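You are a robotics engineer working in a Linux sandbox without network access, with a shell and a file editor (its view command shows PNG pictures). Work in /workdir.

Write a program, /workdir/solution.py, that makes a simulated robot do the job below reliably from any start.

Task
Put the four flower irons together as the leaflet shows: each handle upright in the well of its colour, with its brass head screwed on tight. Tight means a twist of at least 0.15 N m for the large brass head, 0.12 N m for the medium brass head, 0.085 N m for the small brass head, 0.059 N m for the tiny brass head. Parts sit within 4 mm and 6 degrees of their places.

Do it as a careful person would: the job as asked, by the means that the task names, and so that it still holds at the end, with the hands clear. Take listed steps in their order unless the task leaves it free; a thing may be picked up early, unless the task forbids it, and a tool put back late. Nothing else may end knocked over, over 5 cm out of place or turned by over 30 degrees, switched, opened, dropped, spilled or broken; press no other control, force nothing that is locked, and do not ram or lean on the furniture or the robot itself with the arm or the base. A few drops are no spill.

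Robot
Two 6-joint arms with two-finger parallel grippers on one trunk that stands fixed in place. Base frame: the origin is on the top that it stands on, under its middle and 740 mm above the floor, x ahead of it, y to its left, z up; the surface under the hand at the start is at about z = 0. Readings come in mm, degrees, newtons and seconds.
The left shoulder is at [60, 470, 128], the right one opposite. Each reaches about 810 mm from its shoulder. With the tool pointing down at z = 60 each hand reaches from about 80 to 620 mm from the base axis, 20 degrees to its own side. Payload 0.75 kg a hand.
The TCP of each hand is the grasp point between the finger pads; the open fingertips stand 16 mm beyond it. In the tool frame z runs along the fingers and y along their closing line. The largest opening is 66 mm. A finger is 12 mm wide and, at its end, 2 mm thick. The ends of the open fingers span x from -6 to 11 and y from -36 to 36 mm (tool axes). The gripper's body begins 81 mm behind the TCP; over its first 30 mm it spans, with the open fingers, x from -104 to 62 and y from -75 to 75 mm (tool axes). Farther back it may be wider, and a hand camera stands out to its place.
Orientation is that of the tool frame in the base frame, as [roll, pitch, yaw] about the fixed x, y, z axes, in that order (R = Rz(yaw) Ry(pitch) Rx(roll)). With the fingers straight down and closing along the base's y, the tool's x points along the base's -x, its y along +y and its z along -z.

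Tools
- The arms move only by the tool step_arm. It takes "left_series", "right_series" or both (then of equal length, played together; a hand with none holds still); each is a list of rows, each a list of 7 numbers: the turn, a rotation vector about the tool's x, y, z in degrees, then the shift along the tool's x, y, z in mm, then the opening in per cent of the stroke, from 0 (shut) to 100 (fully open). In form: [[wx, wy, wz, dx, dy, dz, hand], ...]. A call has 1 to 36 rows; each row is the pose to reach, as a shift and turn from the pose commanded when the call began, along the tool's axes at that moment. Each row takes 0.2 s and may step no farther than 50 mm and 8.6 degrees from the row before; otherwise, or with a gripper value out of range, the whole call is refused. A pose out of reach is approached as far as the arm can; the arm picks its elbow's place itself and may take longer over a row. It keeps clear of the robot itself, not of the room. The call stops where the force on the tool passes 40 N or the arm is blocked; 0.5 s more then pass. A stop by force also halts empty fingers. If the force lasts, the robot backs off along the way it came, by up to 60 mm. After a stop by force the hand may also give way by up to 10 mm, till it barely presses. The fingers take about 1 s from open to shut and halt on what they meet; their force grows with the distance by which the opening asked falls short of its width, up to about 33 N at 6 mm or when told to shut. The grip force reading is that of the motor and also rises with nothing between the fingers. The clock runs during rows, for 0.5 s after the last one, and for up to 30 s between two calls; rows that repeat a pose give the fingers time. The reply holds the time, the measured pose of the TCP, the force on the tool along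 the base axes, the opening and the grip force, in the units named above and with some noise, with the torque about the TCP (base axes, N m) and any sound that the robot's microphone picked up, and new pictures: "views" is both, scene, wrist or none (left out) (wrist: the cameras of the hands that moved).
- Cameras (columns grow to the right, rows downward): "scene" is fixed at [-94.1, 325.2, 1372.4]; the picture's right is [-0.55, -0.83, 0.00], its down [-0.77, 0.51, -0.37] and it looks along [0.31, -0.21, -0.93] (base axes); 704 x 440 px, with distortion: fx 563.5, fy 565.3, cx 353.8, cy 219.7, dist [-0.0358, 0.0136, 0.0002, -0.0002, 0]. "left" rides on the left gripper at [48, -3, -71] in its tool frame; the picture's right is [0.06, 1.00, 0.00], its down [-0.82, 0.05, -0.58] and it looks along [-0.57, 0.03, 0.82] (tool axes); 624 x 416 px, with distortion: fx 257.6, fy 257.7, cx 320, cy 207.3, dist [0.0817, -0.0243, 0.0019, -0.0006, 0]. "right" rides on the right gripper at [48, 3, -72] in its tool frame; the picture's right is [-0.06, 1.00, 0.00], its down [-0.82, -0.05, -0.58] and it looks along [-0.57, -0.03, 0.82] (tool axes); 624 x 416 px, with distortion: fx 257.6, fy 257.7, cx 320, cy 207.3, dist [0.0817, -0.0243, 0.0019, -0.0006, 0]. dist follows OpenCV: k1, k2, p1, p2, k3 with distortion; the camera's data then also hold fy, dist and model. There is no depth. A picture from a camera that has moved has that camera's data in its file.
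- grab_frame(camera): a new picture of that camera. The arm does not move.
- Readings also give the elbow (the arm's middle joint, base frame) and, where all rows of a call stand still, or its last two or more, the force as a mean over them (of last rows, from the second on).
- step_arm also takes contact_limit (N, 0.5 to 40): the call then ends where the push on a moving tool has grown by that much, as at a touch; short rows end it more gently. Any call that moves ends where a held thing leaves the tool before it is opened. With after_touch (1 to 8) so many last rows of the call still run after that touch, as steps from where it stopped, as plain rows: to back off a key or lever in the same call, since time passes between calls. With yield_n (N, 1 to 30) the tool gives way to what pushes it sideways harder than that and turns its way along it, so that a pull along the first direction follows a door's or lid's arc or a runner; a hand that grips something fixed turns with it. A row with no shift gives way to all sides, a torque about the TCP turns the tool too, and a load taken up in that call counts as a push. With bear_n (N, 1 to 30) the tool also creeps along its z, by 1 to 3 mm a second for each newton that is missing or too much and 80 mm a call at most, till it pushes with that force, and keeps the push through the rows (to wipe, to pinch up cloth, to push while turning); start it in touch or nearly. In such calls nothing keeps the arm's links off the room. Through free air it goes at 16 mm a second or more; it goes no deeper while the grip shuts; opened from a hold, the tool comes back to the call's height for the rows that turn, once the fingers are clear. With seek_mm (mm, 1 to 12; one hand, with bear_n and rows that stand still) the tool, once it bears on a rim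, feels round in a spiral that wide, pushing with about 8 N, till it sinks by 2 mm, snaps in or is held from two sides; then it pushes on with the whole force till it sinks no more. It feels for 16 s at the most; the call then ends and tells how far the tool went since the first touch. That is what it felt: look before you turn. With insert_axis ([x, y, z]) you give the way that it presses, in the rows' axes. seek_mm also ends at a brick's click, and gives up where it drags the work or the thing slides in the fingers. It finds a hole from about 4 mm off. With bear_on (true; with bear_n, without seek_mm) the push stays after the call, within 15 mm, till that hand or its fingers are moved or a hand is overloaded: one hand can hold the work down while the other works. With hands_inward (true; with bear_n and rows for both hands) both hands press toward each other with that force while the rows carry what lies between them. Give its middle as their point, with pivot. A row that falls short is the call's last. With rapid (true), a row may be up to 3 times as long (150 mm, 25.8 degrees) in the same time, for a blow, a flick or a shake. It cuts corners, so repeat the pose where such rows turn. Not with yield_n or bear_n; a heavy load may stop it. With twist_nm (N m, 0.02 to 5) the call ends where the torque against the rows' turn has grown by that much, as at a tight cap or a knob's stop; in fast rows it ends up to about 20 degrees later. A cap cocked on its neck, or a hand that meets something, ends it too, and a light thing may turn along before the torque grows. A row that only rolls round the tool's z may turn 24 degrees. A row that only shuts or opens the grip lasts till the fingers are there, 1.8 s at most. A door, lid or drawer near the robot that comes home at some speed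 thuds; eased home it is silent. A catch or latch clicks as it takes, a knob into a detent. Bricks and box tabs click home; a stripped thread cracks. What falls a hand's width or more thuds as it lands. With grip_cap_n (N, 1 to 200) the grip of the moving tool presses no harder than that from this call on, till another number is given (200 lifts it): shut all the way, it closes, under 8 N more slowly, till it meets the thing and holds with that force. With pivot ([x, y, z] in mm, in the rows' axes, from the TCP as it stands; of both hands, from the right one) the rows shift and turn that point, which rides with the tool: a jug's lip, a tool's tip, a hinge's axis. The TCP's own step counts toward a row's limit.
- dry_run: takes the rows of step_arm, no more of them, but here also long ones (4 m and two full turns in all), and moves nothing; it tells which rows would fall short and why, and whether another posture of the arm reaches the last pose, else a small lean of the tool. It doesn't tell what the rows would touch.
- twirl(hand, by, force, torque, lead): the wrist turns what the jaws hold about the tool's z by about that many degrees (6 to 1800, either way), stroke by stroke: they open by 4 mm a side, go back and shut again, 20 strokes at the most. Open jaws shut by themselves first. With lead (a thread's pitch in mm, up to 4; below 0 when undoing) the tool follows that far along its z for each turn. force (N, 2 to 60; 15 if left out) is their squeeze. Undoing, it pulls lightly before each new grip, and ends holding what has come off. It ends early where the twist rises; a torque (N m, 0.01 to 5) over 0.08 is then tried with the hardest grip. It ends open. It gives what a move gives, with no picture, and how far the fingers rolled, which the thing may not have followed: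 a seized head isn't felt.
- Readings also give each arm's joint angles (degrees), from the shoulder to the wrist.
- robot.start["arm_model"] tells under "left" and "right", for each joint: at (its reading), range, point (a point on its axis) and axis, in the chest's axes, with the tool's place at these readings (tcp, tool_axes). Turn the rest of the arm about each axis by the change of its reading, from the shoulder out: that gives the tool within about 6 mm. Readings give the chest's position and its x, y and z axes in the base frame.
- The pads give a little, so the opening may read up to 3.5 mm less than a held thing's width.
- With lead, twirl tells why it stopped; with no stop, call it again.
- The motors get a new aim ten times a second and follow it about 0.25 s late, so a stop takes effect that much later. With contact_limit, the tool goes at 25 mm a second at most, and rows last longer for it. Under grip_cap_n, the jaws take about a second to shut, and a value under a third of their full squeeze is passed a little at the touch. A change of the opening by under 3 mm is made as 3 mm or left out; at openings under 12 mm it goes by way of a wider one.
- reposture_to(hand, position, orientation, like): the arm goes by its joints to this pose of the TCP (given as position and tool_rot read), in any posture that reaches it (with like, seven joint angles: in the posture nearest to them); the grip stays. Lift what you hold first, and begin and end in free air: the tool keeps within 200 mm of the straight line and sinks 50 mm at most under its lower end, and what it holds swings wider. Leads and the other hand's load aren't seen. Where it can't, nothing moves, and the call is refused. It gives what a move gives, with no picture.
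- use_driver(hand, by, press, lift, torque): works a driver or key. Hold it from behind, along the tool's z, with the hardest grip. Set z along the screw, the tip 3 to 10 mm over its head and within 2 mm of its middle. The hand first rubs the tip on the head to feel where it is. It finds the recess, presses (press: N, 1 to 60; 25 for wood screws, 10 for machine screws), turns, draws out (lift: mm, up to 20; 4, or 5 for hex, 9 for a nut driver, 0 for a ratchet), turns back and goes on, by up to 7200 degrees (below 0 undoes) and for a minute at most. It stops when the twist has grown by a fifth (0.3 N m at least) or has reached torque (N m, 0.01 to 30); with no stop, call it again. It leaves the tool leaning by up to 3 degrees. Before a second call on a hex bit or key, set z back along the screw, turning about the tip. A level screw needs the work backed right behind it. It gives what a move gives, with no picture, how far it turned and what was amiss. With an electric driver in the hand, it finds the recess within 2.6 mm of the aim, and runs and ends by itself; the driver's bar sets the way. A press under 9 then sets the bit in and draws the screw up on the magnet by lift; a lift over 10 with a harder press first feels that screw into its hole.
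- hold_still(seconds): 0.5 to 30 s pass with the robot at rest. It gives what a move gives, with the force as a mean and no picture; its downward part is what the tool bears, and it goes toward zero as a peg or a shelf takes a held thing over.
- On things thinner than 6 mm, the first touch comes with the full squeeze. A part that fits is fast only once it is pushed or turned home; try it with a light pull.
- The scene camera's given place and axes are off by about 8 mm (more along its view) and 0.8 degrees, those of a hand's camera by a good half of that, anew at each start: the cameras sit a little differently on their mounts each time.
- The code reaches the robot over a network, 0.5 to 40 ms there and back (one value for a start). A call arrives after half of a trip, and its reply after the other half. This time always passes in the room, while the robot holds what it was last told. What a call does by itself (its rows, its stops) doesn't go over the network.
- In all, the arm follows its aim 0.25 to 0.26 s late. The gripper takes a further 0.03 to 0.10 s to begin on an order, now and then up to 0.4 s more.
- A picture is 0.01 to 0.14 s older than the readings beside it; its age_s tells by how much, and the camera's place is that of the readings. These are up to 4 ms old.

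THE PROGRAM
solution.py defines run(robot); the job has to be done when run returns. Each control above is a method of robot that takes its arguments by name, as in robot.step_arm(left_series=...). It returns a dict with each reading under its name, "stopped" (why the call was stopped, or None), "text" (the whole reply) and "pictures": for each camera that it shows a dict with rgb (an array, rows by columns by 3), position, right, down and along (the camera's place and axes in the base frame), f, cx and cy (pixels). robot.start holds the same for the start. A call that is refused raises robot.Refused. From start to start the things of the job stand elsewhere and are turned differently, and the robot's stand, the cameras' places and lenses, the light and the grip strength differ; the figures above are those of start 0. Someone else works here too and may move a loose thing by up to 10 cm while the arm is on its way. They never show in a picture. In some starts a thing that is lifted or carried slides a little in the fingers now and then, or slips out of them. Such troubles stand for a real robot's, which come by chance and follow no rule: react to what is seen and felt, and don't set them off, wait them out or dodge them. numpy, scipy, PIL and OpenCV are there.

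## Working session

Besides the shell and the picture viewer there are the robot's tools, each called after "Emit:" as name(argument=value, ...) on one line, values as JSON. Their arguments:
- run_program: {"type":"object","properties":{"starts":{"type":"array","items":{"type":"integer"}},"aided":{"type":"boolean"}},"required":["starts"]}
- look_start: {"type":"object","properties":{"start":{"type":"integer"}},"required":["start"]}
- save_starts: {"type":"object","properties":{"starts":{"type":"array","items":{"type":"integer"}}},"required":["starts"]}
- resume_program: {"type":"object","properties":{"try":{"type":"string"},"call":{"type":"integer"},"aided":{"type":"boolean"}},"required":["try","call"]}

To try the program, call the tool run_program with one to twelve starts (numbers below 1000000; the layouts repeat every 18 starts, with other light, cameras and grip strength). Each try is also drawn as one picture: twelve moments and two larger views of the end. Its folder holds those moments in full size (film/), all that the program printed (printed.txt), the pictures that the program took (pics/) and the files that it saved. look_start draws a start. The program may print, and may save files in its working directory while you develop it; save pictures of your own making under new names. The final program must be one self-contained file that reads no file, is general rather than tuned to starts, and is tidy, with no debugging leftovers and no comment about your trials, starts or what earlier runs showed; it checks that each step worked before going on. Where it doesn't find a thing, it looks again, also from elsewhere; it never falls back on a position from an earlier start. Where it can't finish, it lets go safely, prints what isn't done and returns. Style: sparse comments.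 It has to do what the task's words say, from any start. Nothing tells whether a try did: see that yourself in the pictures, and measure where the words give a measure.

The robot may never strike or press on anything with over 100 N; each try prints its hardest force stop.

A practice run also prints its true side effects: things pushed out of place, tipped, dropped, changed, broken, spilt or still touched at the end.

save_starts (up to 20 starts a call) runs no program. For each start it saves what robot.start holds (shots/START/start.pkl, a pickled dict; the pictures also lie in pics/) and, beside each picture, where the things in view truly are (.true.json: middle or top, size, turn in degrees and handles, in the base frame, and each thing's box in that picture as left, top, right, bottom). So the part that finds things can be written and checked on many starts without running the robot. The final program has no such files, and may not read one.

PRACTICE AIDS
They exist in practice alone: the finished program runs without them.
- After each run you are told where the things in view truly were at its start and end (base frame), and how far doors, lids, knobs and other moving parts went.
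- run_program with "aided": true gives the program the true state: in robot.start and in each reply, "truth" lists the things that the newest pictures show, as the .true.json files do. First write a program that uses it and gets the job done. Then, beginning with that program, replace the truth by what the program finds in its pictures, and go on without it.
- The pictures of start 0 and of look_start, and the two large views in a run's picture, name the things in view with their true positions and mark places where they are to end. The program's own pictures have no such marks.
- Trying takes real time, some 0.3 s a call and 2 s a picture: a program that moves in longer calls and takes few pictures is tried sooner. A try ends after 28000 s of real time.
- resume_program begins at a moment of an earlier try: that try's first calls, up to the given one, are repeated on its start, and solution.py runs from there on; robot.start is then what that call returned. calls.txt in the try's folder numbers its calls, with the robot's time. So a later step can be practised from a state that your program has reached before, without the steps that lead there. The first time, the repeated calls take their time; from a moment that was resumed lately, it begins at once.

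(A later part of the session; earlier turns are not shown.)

```bash
cd /workdir; cat src/h_bench.py src/i_plan.py
```

```text
# --------------------------------------------------------------- the bench

GAZE = unit([-0.3, 0, 0.94])  # a line of sight that passes the fingertips, in the tool frame
HOME = (200, 400, 300, 0, 0)  # x, outward y, z, heading, pitch
STAND_VIEWS = [(260, 40, 290, 0, -5), (300, -20, 290, 0, -5), (220, 100, 290, 0, -5), (310, 100, 270, 0, 0)]
SWEEP = [(300, 80, 270, -90, -10), (300, 320, 270, -90, 0), (300, 160, 270, 90, -10), (360, 480, 270, 90, -20),
         (420, 320, 270, 180, -20), (120, 320, 270, 180, -20)]


def station(arm, x, y, z, az, pitch):
    return reach(arm.sign, pose(tool_axes(arm.sign * az, pitch), [x, -arm.sign * y, z]))


class Bench:
    """What is known of the table, and how the arms get about and look round on it."""

    def __init__(self, robot):
        latest = {name: value for name, value in robot.start.items() if name != 'pictures'}
        self.arms = [Arm(robot, side, latest) for side in ('left', 'right')]
        self.stand = self.block = self.leaflet = None
        self.handles = [Handle(colour) for colour in ('red', 'green', 'blue', 'yellow')]
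        self.heads = [Head('large', 38, 8, 0.15), Head('medium', 28, 6, 0.12),
                      Head('small', 22, 5, 0.085), Head('tiny', 16, 4, 0.059)]
        self.parts = self.handles + self.heads
        self.rack, self.rng = np.full(2, 1e4), np.random.default_rng(0)

    def other(self, arm):
        return self.arms[arm is self.arms[0]]

    def mate(self, part):
        return self.parts[self.parts.index(part) - 4]

    def well(self, part):
        return apply(self.stand, WELLS[self.parts.index(part) % 4])

    def place_of(self, part):
        """The part's pose in the finished set; a head's before it is screwed down."""
        butt = self.well(part) - WELL_DEPTH * Z
        if part in self.handles:
            return along(Z, butt)
        return along(-Z, butt + (Handle.LENGTH + part.length - 6) * Z)

    def in_place(self, part):
        if part.lost or part.T is None:
            return False
        place = self.place_of(part)
        miss = (part.T - place)[:3, 3]
        across, height = (5, 5) if part in self.handles else (12, 6)
        return norm(miss[:2]) < across and abs(miss[2]) < height and angle(part.T[:3, 2], place[:3, 2]) < 7

    def loose(self):
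        in_hand = [arm.part for arm in self.arms]
        return [part for part in self.parts if part not in in_hand and not self.in_place(part)]

    # ---- obstacles and moves

    def woodwork(self):
        return [upright_box(T, size) for T, size in ((self.stand, STAND_SIZE), (self.block, BLOCK_SIZE)) if T is not None]

    def boxes(self):
        foot, width = (pose(p=[395, 30, 0]), 700) if self.leaflet is None else (self.leaflet, LEAFLET_WIDTH + 20)
        beyond = [upright_box(pose(p=[300, side * 950, 0]), (1200, 600, 100)) for side in (-1, 1)]
        return self.woodwork() + beyond + [(foot @ pose(turn(25 * Y)) @ pose(p=[60, 0, 145]), (120, width, 320)),
                                           upright_box(foot @ pose(p=[340, 0, 0]), (400, 1600, 65))]

    def body(self, arm, q=None):
        return arm_spheres(arm.sign, arm.q if q is None else q, arm.spheres())

    def room(self, arm, hand=None, without=(), other_at=None):
        things = [carried(part.T, part.spheres) for part in self.parts if part.T is not None and part not in without]
        return Room(arm.sign, arm.spheres() if hand is None else hand, self.boxes(),
                    np.concatenate([FIXTURES, self.body(self.other(arm), other_at), *things]))

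    def go(self, arm, q):
        """Takes the arm to these joint angles; the other one makes way if it is free to."""
        other = self.other(arm)
        if not other.anchored and sphere_gaps(self.body(arm, q), self.body(other)).min() < 25:
            self.park(other)
        try:
            path = self.room(arm).route(arm.q, q)
        except Trouble:
            if other.anchored or self.parked(other):
                raise
            self.park(other)
            path = self.room(arm).route(arm.q, q)
        arm.follow(path, 1 if arm.part is None else 0.7, rest=2)

    def parked(self, arm):
        return abs(arm.q - station(arm, *HOME)).max() < 4

    def park(self, arm):
        if not self.parked(arm):
            arm.follow(self.room(arm).route(arm.q, station(arm, *HOME)), 1 if arm.part is None else 0.7)

    # ---- looking

    def look(self, arm):
        view = arm.look()
        view.boxes = self.woodwork()
        return view

    def look_from(self, arm, q):
        """A view from these joint angles, or None if the arm cannot get there."""
        if q is None or (self.room(arm, other_at=station(self.other(arm), *HOME)).clearance(q) < 15).any():
            return None
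        self.go(arm, q)
        return self.look(arm)

    def viewpoints(self, arm, target, ranges=((210, 0),)):
        """Joint angles and lines of sight of all free views of a point; ranges holds distance and spin."""
        other = self.other(arm)
        room, found = self.room(arm, other_at=None if other.part else station(other, *HOME)), []
        for az, pitch, (distance, spin) in itertools.product(range(-180, 180, 15), (-20, -5, 10, 25, 40), ranges):
            R = tool_axes(az, pitch, spin)
            eye = target - distance * R @ GAZE
            q = reach(arm.sign, pose(R, eye - R @ arm.mount[:3, 3]))
            if q is not None and (room.clearance(q) > [22, 70]).all():
                if room.gaps(chain(eye, target - 45 * R @ GAZE, 6)).min() > 0:
                    found.append((q, R @ GAZE))
        return found

    def view_of(self, target, arms, cost=lambda sight: 0, distance=210):
        """A view of a point from where it costs least."""
        offers = [(cost(sight) + norm((q - arm.q) * JOINT_LEVER) / 1000 + strain(q), arm, q)
                  for arm in arms for q, sight in self.viewpoints(arm, target, ((distance, 0), (distance + 50, 0)))]
        if not offers:
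            raise Trouble('there is no free view')
        _, arm, q = min(offers, key=lambda offer: offer[0])
        self.go(arm, q)
        return self.look(arm)

    def sight(self, view):
        """Adds a view of the stand to the calibration, if it fits what is known."""
        arm, early = view.arm, len(view.arm.sightings) < 2
        centre, span = ((290, 30), 150) if self.stand is None else (self.stand[:2, 3], 40 if early else 14)
        sighting = sight_stand(view, centre, span)
        if sighting is None:
            dbg('no sighting')  #DBG
            return
        stand = view.T @ inv(sighting[0]) if self.stand is None else self.stand
        change = twist(inv(view.T) @ stand @ sighting[0])
        dbg('sighting', change)  #DBG
        if norm(change[:3]) < (12 if early else 3) and norm(change[3:]) < (55 if early else 15):
            arm.sightings.append((view.motors, view.on_tool, *sighting))
            self.stand = calibrate(self.arms, stand)

    def learn_arm(self, arm):
        """Calibrates an arm and its camera on the stand. Returns the views."""
        views = []
        for place in STAND_VIEWS:
            if not arm.sightings and (view := self.look_from(arm, station(arm, *place))):
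                views.append(view)
                self.sight(view)
        if not arm.sightings:
            raise Trouble('the stand was not found')
        arm.gain = white_balance([arm.locate(views[-1])], self.stand)
        top = apply(self.stand, STAND_SIZE[2] * Z)
        Q = np.array([q for q, _ in self.viewpoints(arm, top, ((175, 0), (220, -25), (220, 25), (260, 0)))])
        Q, weights, spread = Q[abs(Q[:, 3]) < 100], np.array([2, 2, 1.5, 1, 1.5, 0.7]), [arm.q]
        for _ in range(14):
            spread.append(Q[norm((Q[:, None] - spread) * weights).min(1).argmax()])
        for batch in (spread[1:8], spread[8:]):
            while batch and len(arm.sightings) < 8:
                self.go(arm, batch.pop(int(np.argmin(norm((batch - arm.q) * weights)))))
                views.append(self.look(arm))
                self.sight(views[-1])
        if len(arm.sightings) < 4:
            raise Trouble('the stand was not seen well enough')
        arm.gain = white_balance([arm.locate(view) for view in views], self.stand)
        return views

    def sweep(self, arm):
        """Views of the arm's half of the table."""
        return [view for place in SWEEP if (view := self.look_from(arm, station(arm, *place)))]

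    def survey(self):
        views = []
        for arm in self.arms:
            self.park(arm)
        for arm in self.arms:
            views += self.learn_arm(arm) + self.sweep(arm)
            self.park(arm)
        views = [view.arm.locate(view) for view in views]
        self.leaflet = find_leaflet(views)
        self.take_stock(views, self.parts)
        places = [apply(handle.T, 66 * Z)[:2] for handle in self.handles if not handle.lost]
        self.rack = np.mean(places, 0) if places else self.rack

    def take_stock(self, views, parts):
        block = find_block(views, self.stand)
        self.block = self.block if block is None else block
        for view in views:
            view.boxes = self.woodwork()
        for part, T in find_parts(views, parts, self).items():
            part.T, part.lost = T, False

    def search(self, part):
        """Looks for a part where it last was, then all over the table."""
        rivals = [other for other in self.loose() if other.colour == part.colour]
        last, views, sights = part.T, [], []
        part.T, part.lost = None, True
        for _ in range(0 if last is None else 3):
            target = np.r_[apply(last, part.middle * Z)[:2], 40]
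            try:
                views.append(self.view_of(target, self.arms, lambda s: 3 * sum(max(s @ t, 0) ** 8 for t in sights), 270))
            except Trouble:
                break
            sights.append(unit(target - views[-1].eye))
            if len(views) > 1:
                self.take_stock(views, rivals)
                if not part.lost:
                    return
        for arm in sorted(self.arms, key=lambda arm: 0 if last is None else arm.sign * last[1, 3]):
            self.park(self.other(arm))
            views += self.sweep(arm)
            self.take_stock(views, rivals)
            if not part.lost:
                return
        raise Trouble(f'the {part.name} was not found')

    def vacant(self, P):
        """Whether a loose part may be at these places."""
        free = np.ones(len(P), bool)
        for T, size in self.woodwork():
            free &= (abs(apply(inv(T), P)) > size / 2).any(1)
        for part in self.parts:
            if self.in_place(part):
                free &= sphere_gaps(np.c_[P, np.zeros(len(P))], carried(part.T, part.spheres)) > 3
        if self.leaflet is not None:
            x, y, z = apply(inv(self.leaflet), P).T
            free &= (x < 0.45 * z - 8) | (abs(y) > LEAFLET_WIDTH / 2 + 5)
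        return free

    def at_rest(self, part, T, mm, degrees):
        """T as the part would rest there, and by how much its place and axis may differ from that."""
        lying = part.lying(T)
        if lying is not None:
            return lying, np.array([mm, mm, 0.8 if part in self.heads else 3]), np.array([degrees, degrees, 1.5])
        if self.block is not None and part in self.heads:
            ball = apply(inv(self.block), T[:3, 3])
            if (abs(ball[:2]) < BLOCK_SIZE[:2] / 2).all() and ball[2] > BLOCK_SIZE[2] + part.ball + 10:
                return along(-Z, T[:3, 3]), mm, 0.5
        return T, mm, degrees

    def track(self, part, view, mm, degrees):
        """Updates a resting part's pose from a close view."""
        T, mm, degrees = self.at_rest(part, part.T, mm, degrees)
        T = refit(part, T, [view], mm, degrees)
        if T is None:
            part.lost = True
            raise Trouble(f'the {part.name} is not where it was')
        part.T = pose(swing(part.T[:3, 2], T[:3, 2]) @ part.T[:3, :3], T[:3, 3])


# ------------------------------------------------------------ choosing poses

Option = collections.namedtuple('Option', 'cost arm pose opening spheres', defaults=(None, None))
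THREAD_START = 12.  # degrees by which a head is turned to catch the thread
STROKE = 320.


def cheapest(options):
    return min(options, key=lambda option: option.cost, default=None)


def spun(T, degrees):
    return T @ pose(turn(degrees * Z))


def rating(arm, room, poses, least=3.):
    """The cost of moving through these tool poses; infinite if one is out of reach or has a gap under least."""
    Q = []
    for T in poses:
        Q.append(reach(arm.sign, T))
        if Q[-1] is None or abs(Q[-1] - Q[0]).max() > 70:
            return np.inf
    gaps = np.full(2, np.inf)
    for q in Q:
        gaps = np.minimum(gaps, room.clearance(q))
        if gaps.min() < least:
            return np.inf
    return 24 / (gaps[0] + 5) + 4 * ramp(gaps[1], 2, -2) + 1.5 * max(map(strain, Q)) + abs(Q[0][3]) / 120


def downward(arm, point, back):
    """The most upright pose that points at a point from back mm away, wound back for a stroke, and its tilt."""
    az = azimuth(point - shoulder(arm.sign))
    for tilt in range(0, 19, 2):
        q = reach(arm.sign, backed(pose(tool_axes(az, tilt), point), back))
        if q is not None:
            return forward(arm.sign, np.r_[q[:5], -arm.sign * STROKE / 2]), tilt
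    return None, None


class Planner(Bench):
    """Chooses arms and tool poses. Chance enters the costs after a failure, so that a new try differs."""

    restless = 0.

    def lone_room(self, arm, opening, without):
        return self.room(arm, hand_spheres(opening), without, station(self.other(arm), *HOME))

    def offer(self, options, cost, *rest):
        if cost < np.inf:
            options.append(Option(cost + self.restless * self.rng.random(), *rest))

    def lifted(self, part, G):
        """The tool's pose when it has drawn the part from where it lies or stands."""
        axis = part.T[:3, 2]
        return shifted(G, 65 * (axis * np.sign(axis[2]) if abs(axis[2]) > 0.7 else Z))

    def grasps(self, arm, part, hold, width):
        options = []
        for margin, shallow, cost in ((22, 0, 0), (13, 0, 0.8), (13, 4, 1.6)):
            room = self.lone_room(arm, width + margin, [part])
            for spin in range(0, 360, 8):
                G = backed(spun(part.T, spin) @ inv(hold), shallow)
                if G[2, 2] < -0.15:
                    self.offer(options, cost + 3 * abs(G[2, 1]) + rating(arm, room, [
                        G, backed(G, 25), backed(G, 70), self.lifted(part, G)], -1.5), arm, G, width + margin)
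        return options

    def placings(self, arm, part, hold, width):
        options, place = [], self.place_of(part)
        room = self.lone_room(arm, width + 20, [part, self.mate(part)] if part in self.heads else [part])
        hand = hand_spheres(width + 20)
        for spin in range(0, 360, 10):
            G = spun(place, spin) @ inv(hold)
            last = spun(place, spin + THREAD_START * (part in self.heads)) @ inv(hold)
            poses = [G, shifted(G, (40 if part in self.heads else 65) * Z), last, backed(last, 38)]
            cost = rating(arm, room, poses)
            if cost < np.inf:
                S = np.concatenate([arm_spheres(arm.sign, reach(arm.sign, T), hand) for T in poses])
                self.offer(options, cost, arm, G, None, S)
        return options

    def steadyings(self, arm, handle):
        """Ways to hold a handle that stands in its well."""
        options = []
        for s, extra in ((handle.BULGE, 0), (handle.WAIST, 2)):
            width = 2 * handle.radius(s)
            room = self.lone_room(arm, width + 20, [handle, self.mate(handle)])
            for slant, spin in itertools.product((97, 105, 112, 120, 135, -120, -135), range(0, 360, 10)):
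                G = spun(self.place_of(handle), spin) @ inv(hold_at(s, slant))
                cost = extra + abs(abs(slant) - 105) / 30 + 3 * (slant < 0) + rating(arm, room, [G, backed(G, 38)])
                if cost < np.inf:
                    S = arm_spheres(arm.sign, reach(arm.sign, G), hand_spheres(width))
                    self.offer(options, cost, arm, G, width + 20, S)
        return options

    def twirlings(self, arm, head):
        options, hand = [], hand_spheres(2 * head.ball + 14)
        G, tilt = downward(arm, head.T[:3, 3], 7)
        if G is not None and tilt <= 10 and downward(arm, head.T[:3, 3], 45)[0] is not None:
            poses = [spun(G, roll) for roll in np.linspace(0, STROKE, 9)]
            room = self.lone_room(arm, 2 * head.ball + 14, [head, self.mate(head)])
            cost = tilt / 2 + max(rating(arm, room, [T]) for T in poses)
            if cost < np.inf:
                self.offer(options, cost, arm, G, None,
                           np.concatenate([arm_spheres(arm.sign, reach(arm.sign, T), hand) for T in poses]))
        return options

    def team(self, workers, holders, crosswise=0.):
        """The cheapest pair in which the arms keep apart, with its cost; crosswise rates the cameras' angle."""
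        best = (np.inf, None, None)
        for a, b in sorted(itertools.product(workers, holders), key=lambda pair: pair[0].cost + pair[1].cost):
            if a.cost + b.cost > best[0]:
                break
            eyes = [unit((apply(o.pose, o.arm.mount[:3, 3]) - b.pose[:3, 3])[:2]) for o in (a, b)]
            cost = a.cost + b.cost + crosswise * (eyes[0] @ eyes[1]) ** 2
            if cost < best[0] and (gap := sphere_gaps(a.spheres, b.spheres).min()) > 8:
                best = min(best, (cost + 10 / gap, a, b), key=lambda pair: pair[0])
        return best

    def direct_grasp(self, part):
        """The best grasp with which the part can be put straight in its place, or None."""
        options = []
        for arm in self.arms:
            holders = None
            for cost, hold, width, fits in part.holds():
                grasp = cheapest(self.grasps(arm, part, hold, width)) if fits else None
                if grasp is None or options and cost + grasp.cost > cheapest(options).cost - 0.5:
                    continue
                placings = self.placings(arm, part, hold, width)
                if part in self.heads and placings:
                    holders = holders or self.steadyings(self.other(arm), self.mate(part))
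                    cost += self.team(placings, holders, 3)[0]
                else:
                    cost += min([placing.cost for placing in placings], default=np.inf)
                self.offer(options, cost + grasp.cost, grasp.arm, grasp)
        return cheapest(options).pose if options else None

    def any_grasp(self, part):
        return cheapest(grasp._replace(cost=grasp.cost + cost) for arm in self.arms
                        for cost, hold, width, _ in part.holds() for grasp in self.grasps(arm, part, hold, width))

    def boxed_in(self, part):
        """Whether the part will be much harder to take when its turn comes than it is now."""
        order = [p for handle in self.handles for p in (handle, self.mate(handle))]
        earlier = order[:order.index(part)]
        poses = [p.T for p in earlier]
        for p in earlier:
            p.T = self.place_of(p)
        later = self.direct_grasp(part)
        for p, T in zip(earlier, poses):
            p.T = T
        if later is not None and later.cost < 4:
            return False
        now = self.any_grasp(part)
        dbg('# boxed in?', part.name, later and later.cost, now and now.cost)  #DBG
        return now is not None and (later is None or later.cost > now.cost + 1)

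    def free_spot(self, arm):
        """A tool pose that lays the held part on the open table; steeply only if it must."""
        part, room = arm.part, self.lone_room(arm, arm.width + 14, [])
        favourite, wells = np.array([320, 200 if part in self.handles else -250]), apply(self.stand, WELLS)[:, :2]
        for slope in (0, 25, 50):
            options = []
            for az in range(0, 360, 30):
                T = part.lying(along(heading(az), part.girth * Z))
                if slope:
                    axis = turn(az * Z) @ turn(slope * Y) @ X
                    T = along(axis, (3 - part.length * axis[2]) * Z)
                G = min((spun(T, spin) @ inv(arm.hold) for spin in range(0, 360, 6)), key=lambda G: G[2, 2])
                for spot in itertools.product(range(150, 460, 50), range(-440, 441, 55), [1]):
                    gap = room.gaps(carried(shifted(T, spot), part.spheres)).min()
                    middle = apply(shifted(T, spot), part.length / 3 * Z)[:2]
                    cost = (60 / max(gap, 1) + norm(middle - favourite) / 200 + 4 * ramp(norm(middle - self.rack), 220, 160)
                            + 3 * ramp(norm(middle - wells).min(), 170, 70) + 2 * ramp(norm(middle), 260, 150))
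                    if gap > 22 and (not options or cost < cheapest(options).cost):
                        P = shifted(G, spot)
                        self.offer(options, cost + rating(arm, room, [P, backed(P, 45), shifted(P, 70 * Z)], -1.5), arm, P)
            if options:
                return cheapest(options).pose
        raise Trouble(f'there is no room to lay the {part.name} down')
```

```bash
cd /workdir; cat src/e_parts.py src/f_room.py src/z_run.py dev/dbghead.py dev/dbgtail.py dev/build.sh
```

```text
# ------------------------------------------------------- handles and heads

PAD = np.array([2., 0, 7])  # the middle of the pads, in the tool frame


def hold_at(s, slant, skew=0, depth=PAD[2]):
    """A part's pose in the tool frame when the point s of its axis lies between the pads."""
    return pose(turn(skew * Z) @ turn(-slant * Y), [PAD[0], 0, depth]) @ pose(p=-s * Z)


class Part:
    """A turned part along the z axis of its pose T; the profile holds (z, radius)."""

    def __init__(self, name, colour, profile):
        self.name, self.colour, self.profile = name, colour, np.array(profile, float)
        self.T, self.lost = None, True

    def radius(self, s):
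        return np.interp(s, *self.profile.T, left=-1, right=-1)

    def flanks(self, eye, s):
        """Outline points beside the axis, with tangents and normals, in the part's frame."""
        r, slope = self.radius(s), (self.radius(s + 0.4) - self.radius(s - 0.4)) / 0.8
        towards = unit(eye * [1, 1, 0])
        cos = (r + slope * (eye[2] - s)) / max(norm(eye[:2]), 1e-3)
        s, r, slope, cos = (np.tile(a[abs(cos) < 0.9], 2)[:, None] for a in (s, r, slope, cos))
        side = np.repeat([1, -1], len(s) // 2)[:, None]
        radial = cos * towards + side * np.sqrt(1 - cos ** 2) * np.cross(Z, towards)
        return s * Z + r * radial, unit(Z + slope * radial), unit(radial - slope * Z)

    def end(self, eye, rings, way):
        """Outline points round a convex end."""
        sight = unit(rings[0, 0] * Z - eye)
        across = unit(np.cross(sight, Z))
        a = np.radians(np.linspace(-60, 60, 9))[:, None]
        out = np.cos(a) * way * np.cross(across, sight) + np.sin(a) * across
        best = rings[(out[:, 2:] * rings[:, 0] + norm(out[:, :2])[:, None] * rings[:, 1]).argmax(1)]
        return best[:, :1] * Z + best[:, 1:] * unit(out * [1, 1, 0]), np.cross(out, sight), out

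    def outline(self, eye):
        P, tangent, outward = (np.concatenate(a) for a in zip(*self.contours(eye)))
        ray = P[:, None] + unit(eye - P)[:, None] * np.arange(4, 130, 3)[:, None]
        seen = ~(norm(ray[..., :2]) < self.radius(ray[..., 2]) - 0.15).any(1)
        return P[seen], tangent[seen], outward[seen]


class Handle(Part):
    LENGTH, PAINT, BULGE, WAIST, FERRULE_RADIUS = 132., 118., 98., 74., 9.6
    length, girth, roundness, shaft, thick, middle = LENGTH, 12., 0.6, (4, 114), (10, 105), WAIST
    spheres = chain(12 * Z, 120 * Z, 14)

    def __init__(self, colour):
        super().__init__(colour + ' handle', colour, [
            (0, 8.5), (2, 11.3), (7, 13.3), (14, 13.5), (48, 13.5), (self.WAIST, 10.4), (self.BULGE, 14),
            (self.PAINT, 10), (self.PAINT + 0.1, self.FERRULE_RADIUS), (self.LENGTH, self.FERRULE_RADIUS)])

    def lookalikes(self, T):
        return [T, T @ pose(turn(180 * X), self.PAINT * Z)]

    def lying(self, T):
        """T made level, or None if it is not nearly so."""
        middle = apply(T, self.middle * Z)
        if abs(T[2, 2]) < 0.2 and middle[2] < 32:
            axis = unit(T[:3, 2] * [1, 1, 0])
            return along(axis, np.r_[middle[:2], np.clip(middle[2], 14, 23)] - self.middle * axis)

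    def holds(self):
        """Ways to carry it: cost, pose in the tool frame, width, and whether it can be put in so."""
        return [(abs(slant - 105) / 15 + cost, hold_at(s, slant), 2 * self.radius(s), slant > 90 and s > 60)
                for slant in (60, 75, 90, 97, 105, 120, 135) for s, cost in ((self.WAIST, 0), (self.BULGE, 2), (35, 2))]

    def contours(self, eye):
        radial = np.array([heading(azimuth(eye) + a) for a in range(-48, 49, 12)])
        return [self.flanks(eye, np.arange(9, 116, 3.)), self.end(eye, self.profile[:3], -1),
                (self.PAINT * Z + 10 * radial, np.cross(Z, radial), np.tile(Z, (len(radial), 1)))]


class Head(Part):
    STEM, STUD = 59., 7.
    roundness, thick, middle = 1., (0, 0), 0.

    def __init__(self, size, ball, stud, tight):
        self.ball, self.stud, self.stem, self.tight = ball / 2, stud / 2, stud / 2 + 1.5, tight
        self.length = self.ball + self.STEM
        self.girth, self.shaft = self.ball, (self.ball + 5, self.length - self.STUD)
        arc = np.linspace(np.pi, np.arcsin(self.stem / self.ball), 24)
        shoulder_at = self.length - self.STUD
        self.spheres = np.r_[[[0, 0, 0, self.ball]], chain((self.ball + 4) * Z, (self.length - 3) * Z, self.stem + 1)]
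        self.tightened = False
        super().__init__(size + ' head', 'brass', [
            *zip(self.ball * np.cos(arc), self.ball * np.sin(arc)), (shoulder_at, self.stem),
            (shoulder_at + 0.1, self.stud), (self.length - 1.2, self.stud), (self.length, self.stud - 1.2)])

    def lookalikes(self, T):
        return [T]

    def lying(self, T):
        """T as it rests on the table, or None if it is not nearly so."""
        if T[2, 3] < self.ball + 8 and abs(T[2, 2]) < 0.45:
            axis = unit(T[:3, 2] * [1, 1, 0]) - Z * (self.ball - self.stud) / self.length
            return along(axis, np.r_[T[:2, 3], self.ball])

    def holds(self):
        """Ways to carry it: cost, pose in the tool frame, width, and whether it can be put in so."""
        depth = max(7, 18.5 - self.ball)
        by_ball = [(abs(slant - 80) / 40 + abs(skew) / 20, hold_at(0, slant, skew, depth), 2 * self.ball, skew == 0)
                   for slant in (0, 20, 35, 50, 65, 80, 95, 110) for skew in (0, -18, 18, -35, 35)
                   if skew == 0 or slant > 60 and self.ball * heading(skew)[0] - self.stem > 11 * abs(heading(skew)[1])]
        depth = 17.5 - (self.ball - (self.ball + 16) * (self.ball - self.stud) / self.length)
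        return by_ball + [(2 + abs(abs(slant) - 80) / 40, hold_at(self.ball + 16, slant, 0, max(depth, 7)), 2 * self.stem, False)
                          for slant in (-110, -95, -80, -65, 65, 80, 95, 110)]

    def contours(self, eye):
        sight, k = unit(eye), self.ball / norm(eye)
        u = unit(np.cross(sight, Z))
        a = np.radians(np.arange(0, 360, 10))[:, None]
        out = np.cos(a) * u + np.sin(a) * np.cross(sight, u)
        P = self.ball * (k * sight + np.sqrt(max(1 - k * k, 0)) * out)
        away = P[:, 2] < 0.8 * self.ball
        return [(P[away], np.cross(sight, out)[away], out[away]),
                self.flanks(eye, np.arange(self.ball + 3, self.length - self.STUD - 1, 2.5)),
                self.end(eye, self.profile[-4:], 1)]


def part_edges(view, part, T, reach, held):
    """Outline points of the part, and where they are found in the picture."""
    camera = inv(T) @ view.T
    P, tangent, outward = part.outline(camera[:3, 3])
    uv, n, steps, colours, _ = view.profiles(P, tangent, outward, reach + 2.5, camera)
    painted = tint(colours, part.colour) > 0.5
    if painted.sum() < 10:
        return P[:0], uv[:0], n[:0], len(P)
    tone = chroma(colours)
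    foreign = np.minimum(norm(tone - np.median(tone[painted], 0)), 0.9)
    if part.colour == 'brass':
        foreign *= 1 - ramp(colours[..., 0], 190, 230) * ramp(colours[..., 0] - colours[..., 2], 5, 20)
    total = np.cumsum(foreign, 1)
    inside, outside = (total[:, 5:-7] - total[:, :-12]) / 5, (total[:, 11:-1] - total[:, 6:-6]) / 5
    offset, height = peaks((outside - inside) * ramp(-inside, -0.65, -0.4), steps[6:-6])
    near = view.sample(view.smooth, uv[:, None] + (offset[:, None] + np.arange(-2, 2.1, 0.5))[..., None] * n[:, None])
    contrast = near[:, -1] - near[:, 0]
    level = np.clip(np.sum((near - near[:, :1]) * contrast[:, None], -1) / (norm(contrast) ** 2 + 1)[:, None], 0, 1)
    found = uv + (offset + 2.25 - 0.5 * level.sum(1))[:, None] * n
    inner = (found > 4).all(1) & (found < np.array(view.rgb.shape[1::-1]) - 5).all(1)
    open_view = inner & (held | ~view.blind(found + 1.5 * n) & view.open_to(apply(T, P)))
    ok = open_view & (height > 0.12)
    return P[ok], found[ok], n[ok], open_view.sum()


def fit_part(part, T, views, prior, reaches=(12, 8, 5, 3, 2), held=False):
    """Fits the part's pose to its outline; returns the pose, the points that agree and their share."""
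    for reach in reaches:
        edges = [part_edges(v, part, T, reach, held) for v in views]

        def moved(x):
            return T @ nudge([x[0], x[1], 0, *x[2:]])

        def misfit(x):
            M = moved(x)
            return np.concatenate([np.sum((v.project(apply(M, P)) - uv) * n, 1)
                                   for v, (P, uv, n, _) in zip(views, edges)])

        x = np.zeros(5)
        for _ in range(4):
            r, J = jacobian(misfit, x)
            w = 1 / np.sqrt(1 + (r / (0.25 * reach)) ** 2) / 0.8
            r0, J0 = jacobian(lambda y: np.r_[0.05 * y, prior(moved(y))], x)
            x = x - np.linalg.lstsq(np.r_[J * w[:, None], J0], np.r_[r * w, r0], rcond=None)[0]
        agree = int((abs(misfit(x)) < 1.2).sum())
        fit_part.last = (edges, misfit(x))  #DBG
        T = moved(x)
    return T, agree, agree / max(sum(e[3] for e in edges), 1)


def near_pose(T, mm, degrees, s=0.):
    """A prior that keeps the point s of the axis, and the axis, near those of T."""
    return lambda M: np.r_[(M - T)[:3] @ [0, 0, s, 1] / mm, (M - T)[:3, 2] / np.radians(degrees)]


def refit(part, T, views, mm, degrees, held=False, starts=(np.eye(4),)):
    """The part's pose near T, or None if the views do not show it there."""
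    prior, best = near_pose(T, mm, degrees, part.middle), (None, 0, 0)
    for reaches in ((10, 6, 4, 3, 2), (26, 18, 12, 8, 5, 3, 2)):
        for start in starts:
            fit = fit_part(part, start @ T, views, prior, reaches, held)
            dbg('      refit', part.name, reaches[0], 'shift', (fit[0] - T)[:3] @ [0, 0, part.middle, 1], 'axis', np.degrees((fit[0] - T)[:3, 2]), fit[1], round(fit[2], 2))  #DBG
            best = max(best, fit, key=lambda f: f[1])
        if best[1] >= 20 and best[2] > 0.65:
            break
    return best[0] if best[1] >= 16 and best[2] > 0.33 else None


def find_bore(view, guess, radius, span=8.):
    """The middle of the ferrule's top as it appears in the level plane through guess, or None."""
    res, margin = 0.25, 48
    ticks = np.arange(-span - margin * res, span + margin * res + 0.1, res)
    uv = view.project(guess + np.stack(np.meshgrid(ticks, ticks, [0], indexing='ij'), -1)[:, :, 0])
    plan = np.log(np.maximum(view.sample(view.smooth, uv, how=cv2.INTER_CUBIC), 0) + 20)
    inner = np.arange(margin, len(ticks) - margin)
    shifts = np.stack(np.meshgrid(inner, inner, indexing='ij'), -1).reshape(-1, 1, 2)
    around = np.array([heading(a)[:2] for a in range(0, 360, 10)])

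    def ring(r):
        return view.sample(plan, (shifts + around * r / res)[..., ::-1])

    face, score = ring(radius + 1.2), 0
    for rim in Handle.FERRULE_RADIUS + np.array([-0.3, 0.1, 0.5]):
        inside = ring(rim - 0.7)
        tone = np.median(np.concatenate([inside, face], 1), 1)[:, None]
        edge = ramp(norm(inside - tone), 0.35, 0.12) * np.tanh(norm(ring(rim + 0.7) - inside) / 0.4)
        hole = ramp(norm(face - tone), 0.35, 0.12) * np.tanh(norm(ring(radius - 0.6) - face) / 0.6)
        score = np.maximum(score, (edge + 0.5 * hole).mean(1) * ramp(np.ptp(tone[:, 0], axis=1), 0.45, 0.3))
    dbg('      bore', ticks[shifts[score.argmax(), 0]], round(score.max(), 2))  #DBG
    if score.max() > 0.3:
        return guess + np.r_[ticks[shifts[score > 0.95 * score.max(), 0]].mean(0), 0]


# ----------------------------------------------------- obstacles and paths

def finger_points():
    """Points on one shut finger, from its sections: z, least and greatest x, thickness."""
    sections = np.array([(-75, -25, 28, 24), (-42, -25, 28, 23), (-20, -16, 17, 15), (0, -8, 11, 8), (16, -2, 8, 2)])
    points = []
    for z in (16, 8, 0, -10, -20, -31, -42, -53, -64):
        low, high, thick = (np.interp(z, sections[:, 0], sections[:, k]) for k in (1, 2, 3))
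        points += [(x, y, z, 0) for x in np.linspace(low, high, 2 + (z < 0)) for y in (0.11 * (16 - z), thick)]
    return np.array(points)


FINGER = finger_points()
HAND_BODY = np.array([(x, y, -88, 21) for x in (-25, -4, 17) for y in np.linspace(-62, 62, 6)] + [
    (-15, 0, -118, 38), (-60, 0, -117, 32), (-90, 0, -117, 38), (48, 0, -84, 24), (30, 0, -105, 24),
    (0, 0, -160, 44), (0, 0, -200, 50)])
FIXTURES = np.concatenate(
    [chain([0, 0, 0], [0, 0, 30], 55), chain([0, 0, 60], [0, 0, 100], 42), chain([0, 0, 90], [-170, 0, 590], 28)]
    + [chain(shoulder(s) * [1, 1, 0.2], shoulder(s) + 15 * Z, 74) for s in (-1, 1)]
    + [[(*(shoulder(s) * [1, 1, 0] + 90 * heading(a)), 26) for a in range(0, 360, 20)] for s in (-1, 1)])
TRAVEL = np.array([18., 95.])  # clearance on the way: from the things, and from the table
JOINT_LEVER = np.array([9., 9., 8., 4., 4., 2.])
EASY_LOW, EASY_HIGH = np.array([-60, -70, 21, -168, 14, -168]), np.array([135, 66, 170, 168, 123.5, 168])


def hand_spheres(opening, load=()):
    finger = FINGER + [0, opening / 2, 0, 0]
    return np.concatenate([finger, finger * [1, -1, 1, 1], HAND_BODY, np.reshape(load, (-1, 4))])


def arm_spheres(sign, q, hand):
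    elbow, wrist, T = links(sign, q)
    upper = np.linspace(shoulder(sign), elbow, 7)[4:6]
    return np.concatenate([carried(T, hand), np.c_[np.r_[upper, np.linspace(elbow, wrist, 8)[:7]],
                                                   [45, 48, 66, 48, 42, 42, 46, 54, 54]]])


def reach(sign, T):
    """Joint angles for a pose that is well within reach, else None."""
    q = inverse(sign, T)
    return q if q is not None and (q > EASY_LOW).all() and (q < EASY_HIGH).all() else None


def strain(q):
    """From 0 in the middle of the joints' ranges to 1 at the end of one."""
    return ramp(np.minimum(q - EASY_LOW, EASY_HIGH - q).min(), 20, 0) ** 2


def sphere_gaps(A, B):
    """Each sphere of A's distance from the nearest one of B."""
    square = np.sum(A[:, :3] ** 2, 1)[:, None] + np.sum(B[:, :3] ** 2, 1) - 2 * A[:, :3] @ B[:, :3].T
    return (np.sqrt(np.maximum(square, 0)) - B[:, 3]).min(1) - A[:, 3]


def upright_box(T, size):
    """A box that stands on the table: its middle's pose and its size."""
    return shifted(T, size[2] / 2 * Z), size


class Room:
    """The boxes and spheres that one arm has to keep clear of."""

    def __init__(self, sign, hand, boxes, spheres):
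        self.sign, self.hand, self.spheres = sign, hand, spheres
        self.boxes = np.array([inv(T) for T, _ in boxes])
        self.half = np.array([size for _, size in boxes], float)[:, None] / 2

    def gaps(self, S):
        d = abs(S[:, :3] @ self.boxes[:, :3, :3].transpose(0, 2, 1) + self.boxes[:, None, :3, 3]) - self.half
        to_boxes = (norm(np.maximum(d, 0)) + np.minimum(d.max(-1), 0)).min(0)
        return np.minimum(to_boxes - S[:, 3], sphere_gaps(S, self.spheres))

    def clearance(self, q):
        """The arm's least distance from the things, and from the table."""
        S = arm_spheres(self.sign, q, self.hand)
        return np.array([self.gaps(S).min(), (S[:, 2] - S[:, 3]).min()])

    def passable(self, a, b, need):
        length, t = abs(b - a) @ JOINT_LEVER + 1e-6, 0
        while t < 1:
            spare = (self.clearance(a + t * (b - a)) - need).min()
            if spare < 0:
                return False
            t += (spare + 8) / length
        return True

    def route(self, start, goal):
        """Joint angles on a short free way, found on a road map that grows until one is there."""
        nodes, rng = [start, goal], np.random.default_rng(0)
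        for q in (start, goal):
            T = forward(self.sign, q)
            nodes += [reach(self.sign, shifted(backed(T, back), up * Z))
                      for up, back in ((0, 40), (50, 0), (50, 50), (0, 100), (120, 0), (200, 30))]
        nodes[2:] = [q for q in nodes[2:] if q is not None and (self.clearance(q) > TRAVEL).all()]
        needs = [np.minimum(TRAVEL, self.clearance(q) - 2) for q in (start, goal)]
        known = {}
        for _ in range(12):
            Q = np.array(nodes)
            while True:
                cost = norm((Q[:, None] - Q) * JOINT_LEVER) + 30
                cost[:2, 2:] *= 1 + cost[:2, 2:] / 3000
                for (i, j), free in known.items():
                    cost[i, j] *= free
                before = dijkstra(np.triu(cost, 1), directed=False, indices=1, return_predecessors=True)[1]
                if before[0] < 0:
                    break
                way = [0]
                while way[-1] != 1:
                    way.append(before[way[-1]])
                for i, j in map(sorted, zip(way, way[1:])):
                    if (i, j) not in known:
                        need = np.min([TRAVEL] + [needs[k] for k in (i, j) if k < 2], 0)
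                        known[i, j] = self.passable(Q[i], Q[j], need)
                    if not known[i, j]:
                        break
                else:
                    return np.concatenate([np.linspace(Q[i], Q[j], int(abs(Q[i] - Q[j]).max() / 2) + 2)[1:]
                                           for i, j in zip(way, way[1:])])
            tried = start + rng.random((40, 1)) * (goal - start) + rng.normal(size=(40, 6)) * [20, 18, 18, 35, 25, 50]
            nodes += [q for q in np.clip(tried, EASY_LOW, EASY_HIGH) if (self.clearance(q) > TRAVEL + 5).all()][:8]
        raise Trouble('no free way')


def run(robot):
    robot = wrap(robot)  #DBG
    job = Job(robot)
    job.survey()
    job.work(robot.Refused)
import pickle, os, time
np.set_printoptions(precision=2, suppress=True, linewidth=200)
_DBG = None
def dbg(*a):
    if _DBG: print(*a, file=_DBG, flush=True)
    elif os.environ.get('DBG'): print(*a)
def dbg_open():
    global _DBG
    _DBG = open('dbg.txt', 'w')

class Recorder:
    def __init__(self, robot):
        self._r = robot; self.start = robot.start; self.Refused = robot.Refused; self.n = 0; self.truth = {}
        self._f = open('rec.pkl', 'wb'); self._keep('start', {}, robot.start)
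    def _keep(self, name, kw, r):
        for t in r.get('truth', []) or []: self.truth[t['name']] = t
        pickle.dump((self.n, name, kw, r), self._f); self._f.flush()
    def __getattr__(self, name):
        def f(**kw):
            self.n += 1
            r = getattr(self._r, name)(**kw); self._keep(name, kw, r)
            if name == 'grab_frame': dbg('   [call %d picture %s]' % (self.n, kw))
            return r
        return f
    def __reduce__(self): return (_the_robot, ())
_ROBOT = None
def _the_robot(): return _ROBOT
class _Unp(pickle.Unpickler):
    def find_class(self, m, n):
        return globals()[n] if n in globals() and m.split('.')[0] not in ('numpy', 'scipy', 'builtins') else super().find_class(m, n)
def checkpoint(name, obj):
    import types, sys
    mod = types.ModuleType('ckpt'); sys.modules['ckpt'] = mod
    for k, v in list(globals().items()):
        if (isinstance(v, type) or k == '_the_robot') and getattr(v, '__module__', None) in (__name__, 'ckpt', 'builtins') and k[0] != '_' or k == '_the_robot':
            v.__module__ = 'ckpt'; setattr(mod, k, v)
    pickle.dump((obj, _ROBOT.n, _ROBOT.truth), open('ck_%s_%d.pkl' % (name, _ROBOT.n), 'wb')); dbg('=== checkpoint', name, 'call', _ROBOT.n)
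def restore(path):
    obj, n, truth = _Unp(open(path, 'rb')).load(); _ROBOT.n = n; _ROBOT.truth = truth
    return obj
def wrap(robot):
    global _ROBOT
    dbg_open(); _ROBOT = Recorder(robot)
    return _ROBOT
def true_offset(head, handle, T):
    t = _ROBOT.truth if _ROBOT else {}
    a, b = t.get(head.name.replace(' ', ' brass ')), t.get(handle.name.replace(' ', ' iron '))
    if not a or not b: return ''
    d = np.array(a['centre']) + (head.length - 29.25) * T[:3, 2] - np.array(b['centre']) - 66 * Z
    return 'TRUE %s tilts %s %s' % (d, a['tilt'], b['tilt'])
def true_turn(job, arm, head, handle):
    if not _ROBOT.truth: return ''
    arm.look(); t = _ROBOT.truth
    a, b = t.get(head.name.replace(' ', ' brass ')), t.get(handle.name.replace(' ', ' iron '))
    return 'TRUE head %s %s %s handle %s %s %s' % (a['centre'], a['yaw'], a['tilt'], b['centre'], b['yaw'], b['tilt'])
#!/bin/bash
# usage: build.sh main.py
cd /workdir
cat src/a_geom.py dev/dbghead.py dev/dbgtail.py $(ls src/[b-y]_*.py) "$@" > solution.py
python3 -m py_compile solution.py
```

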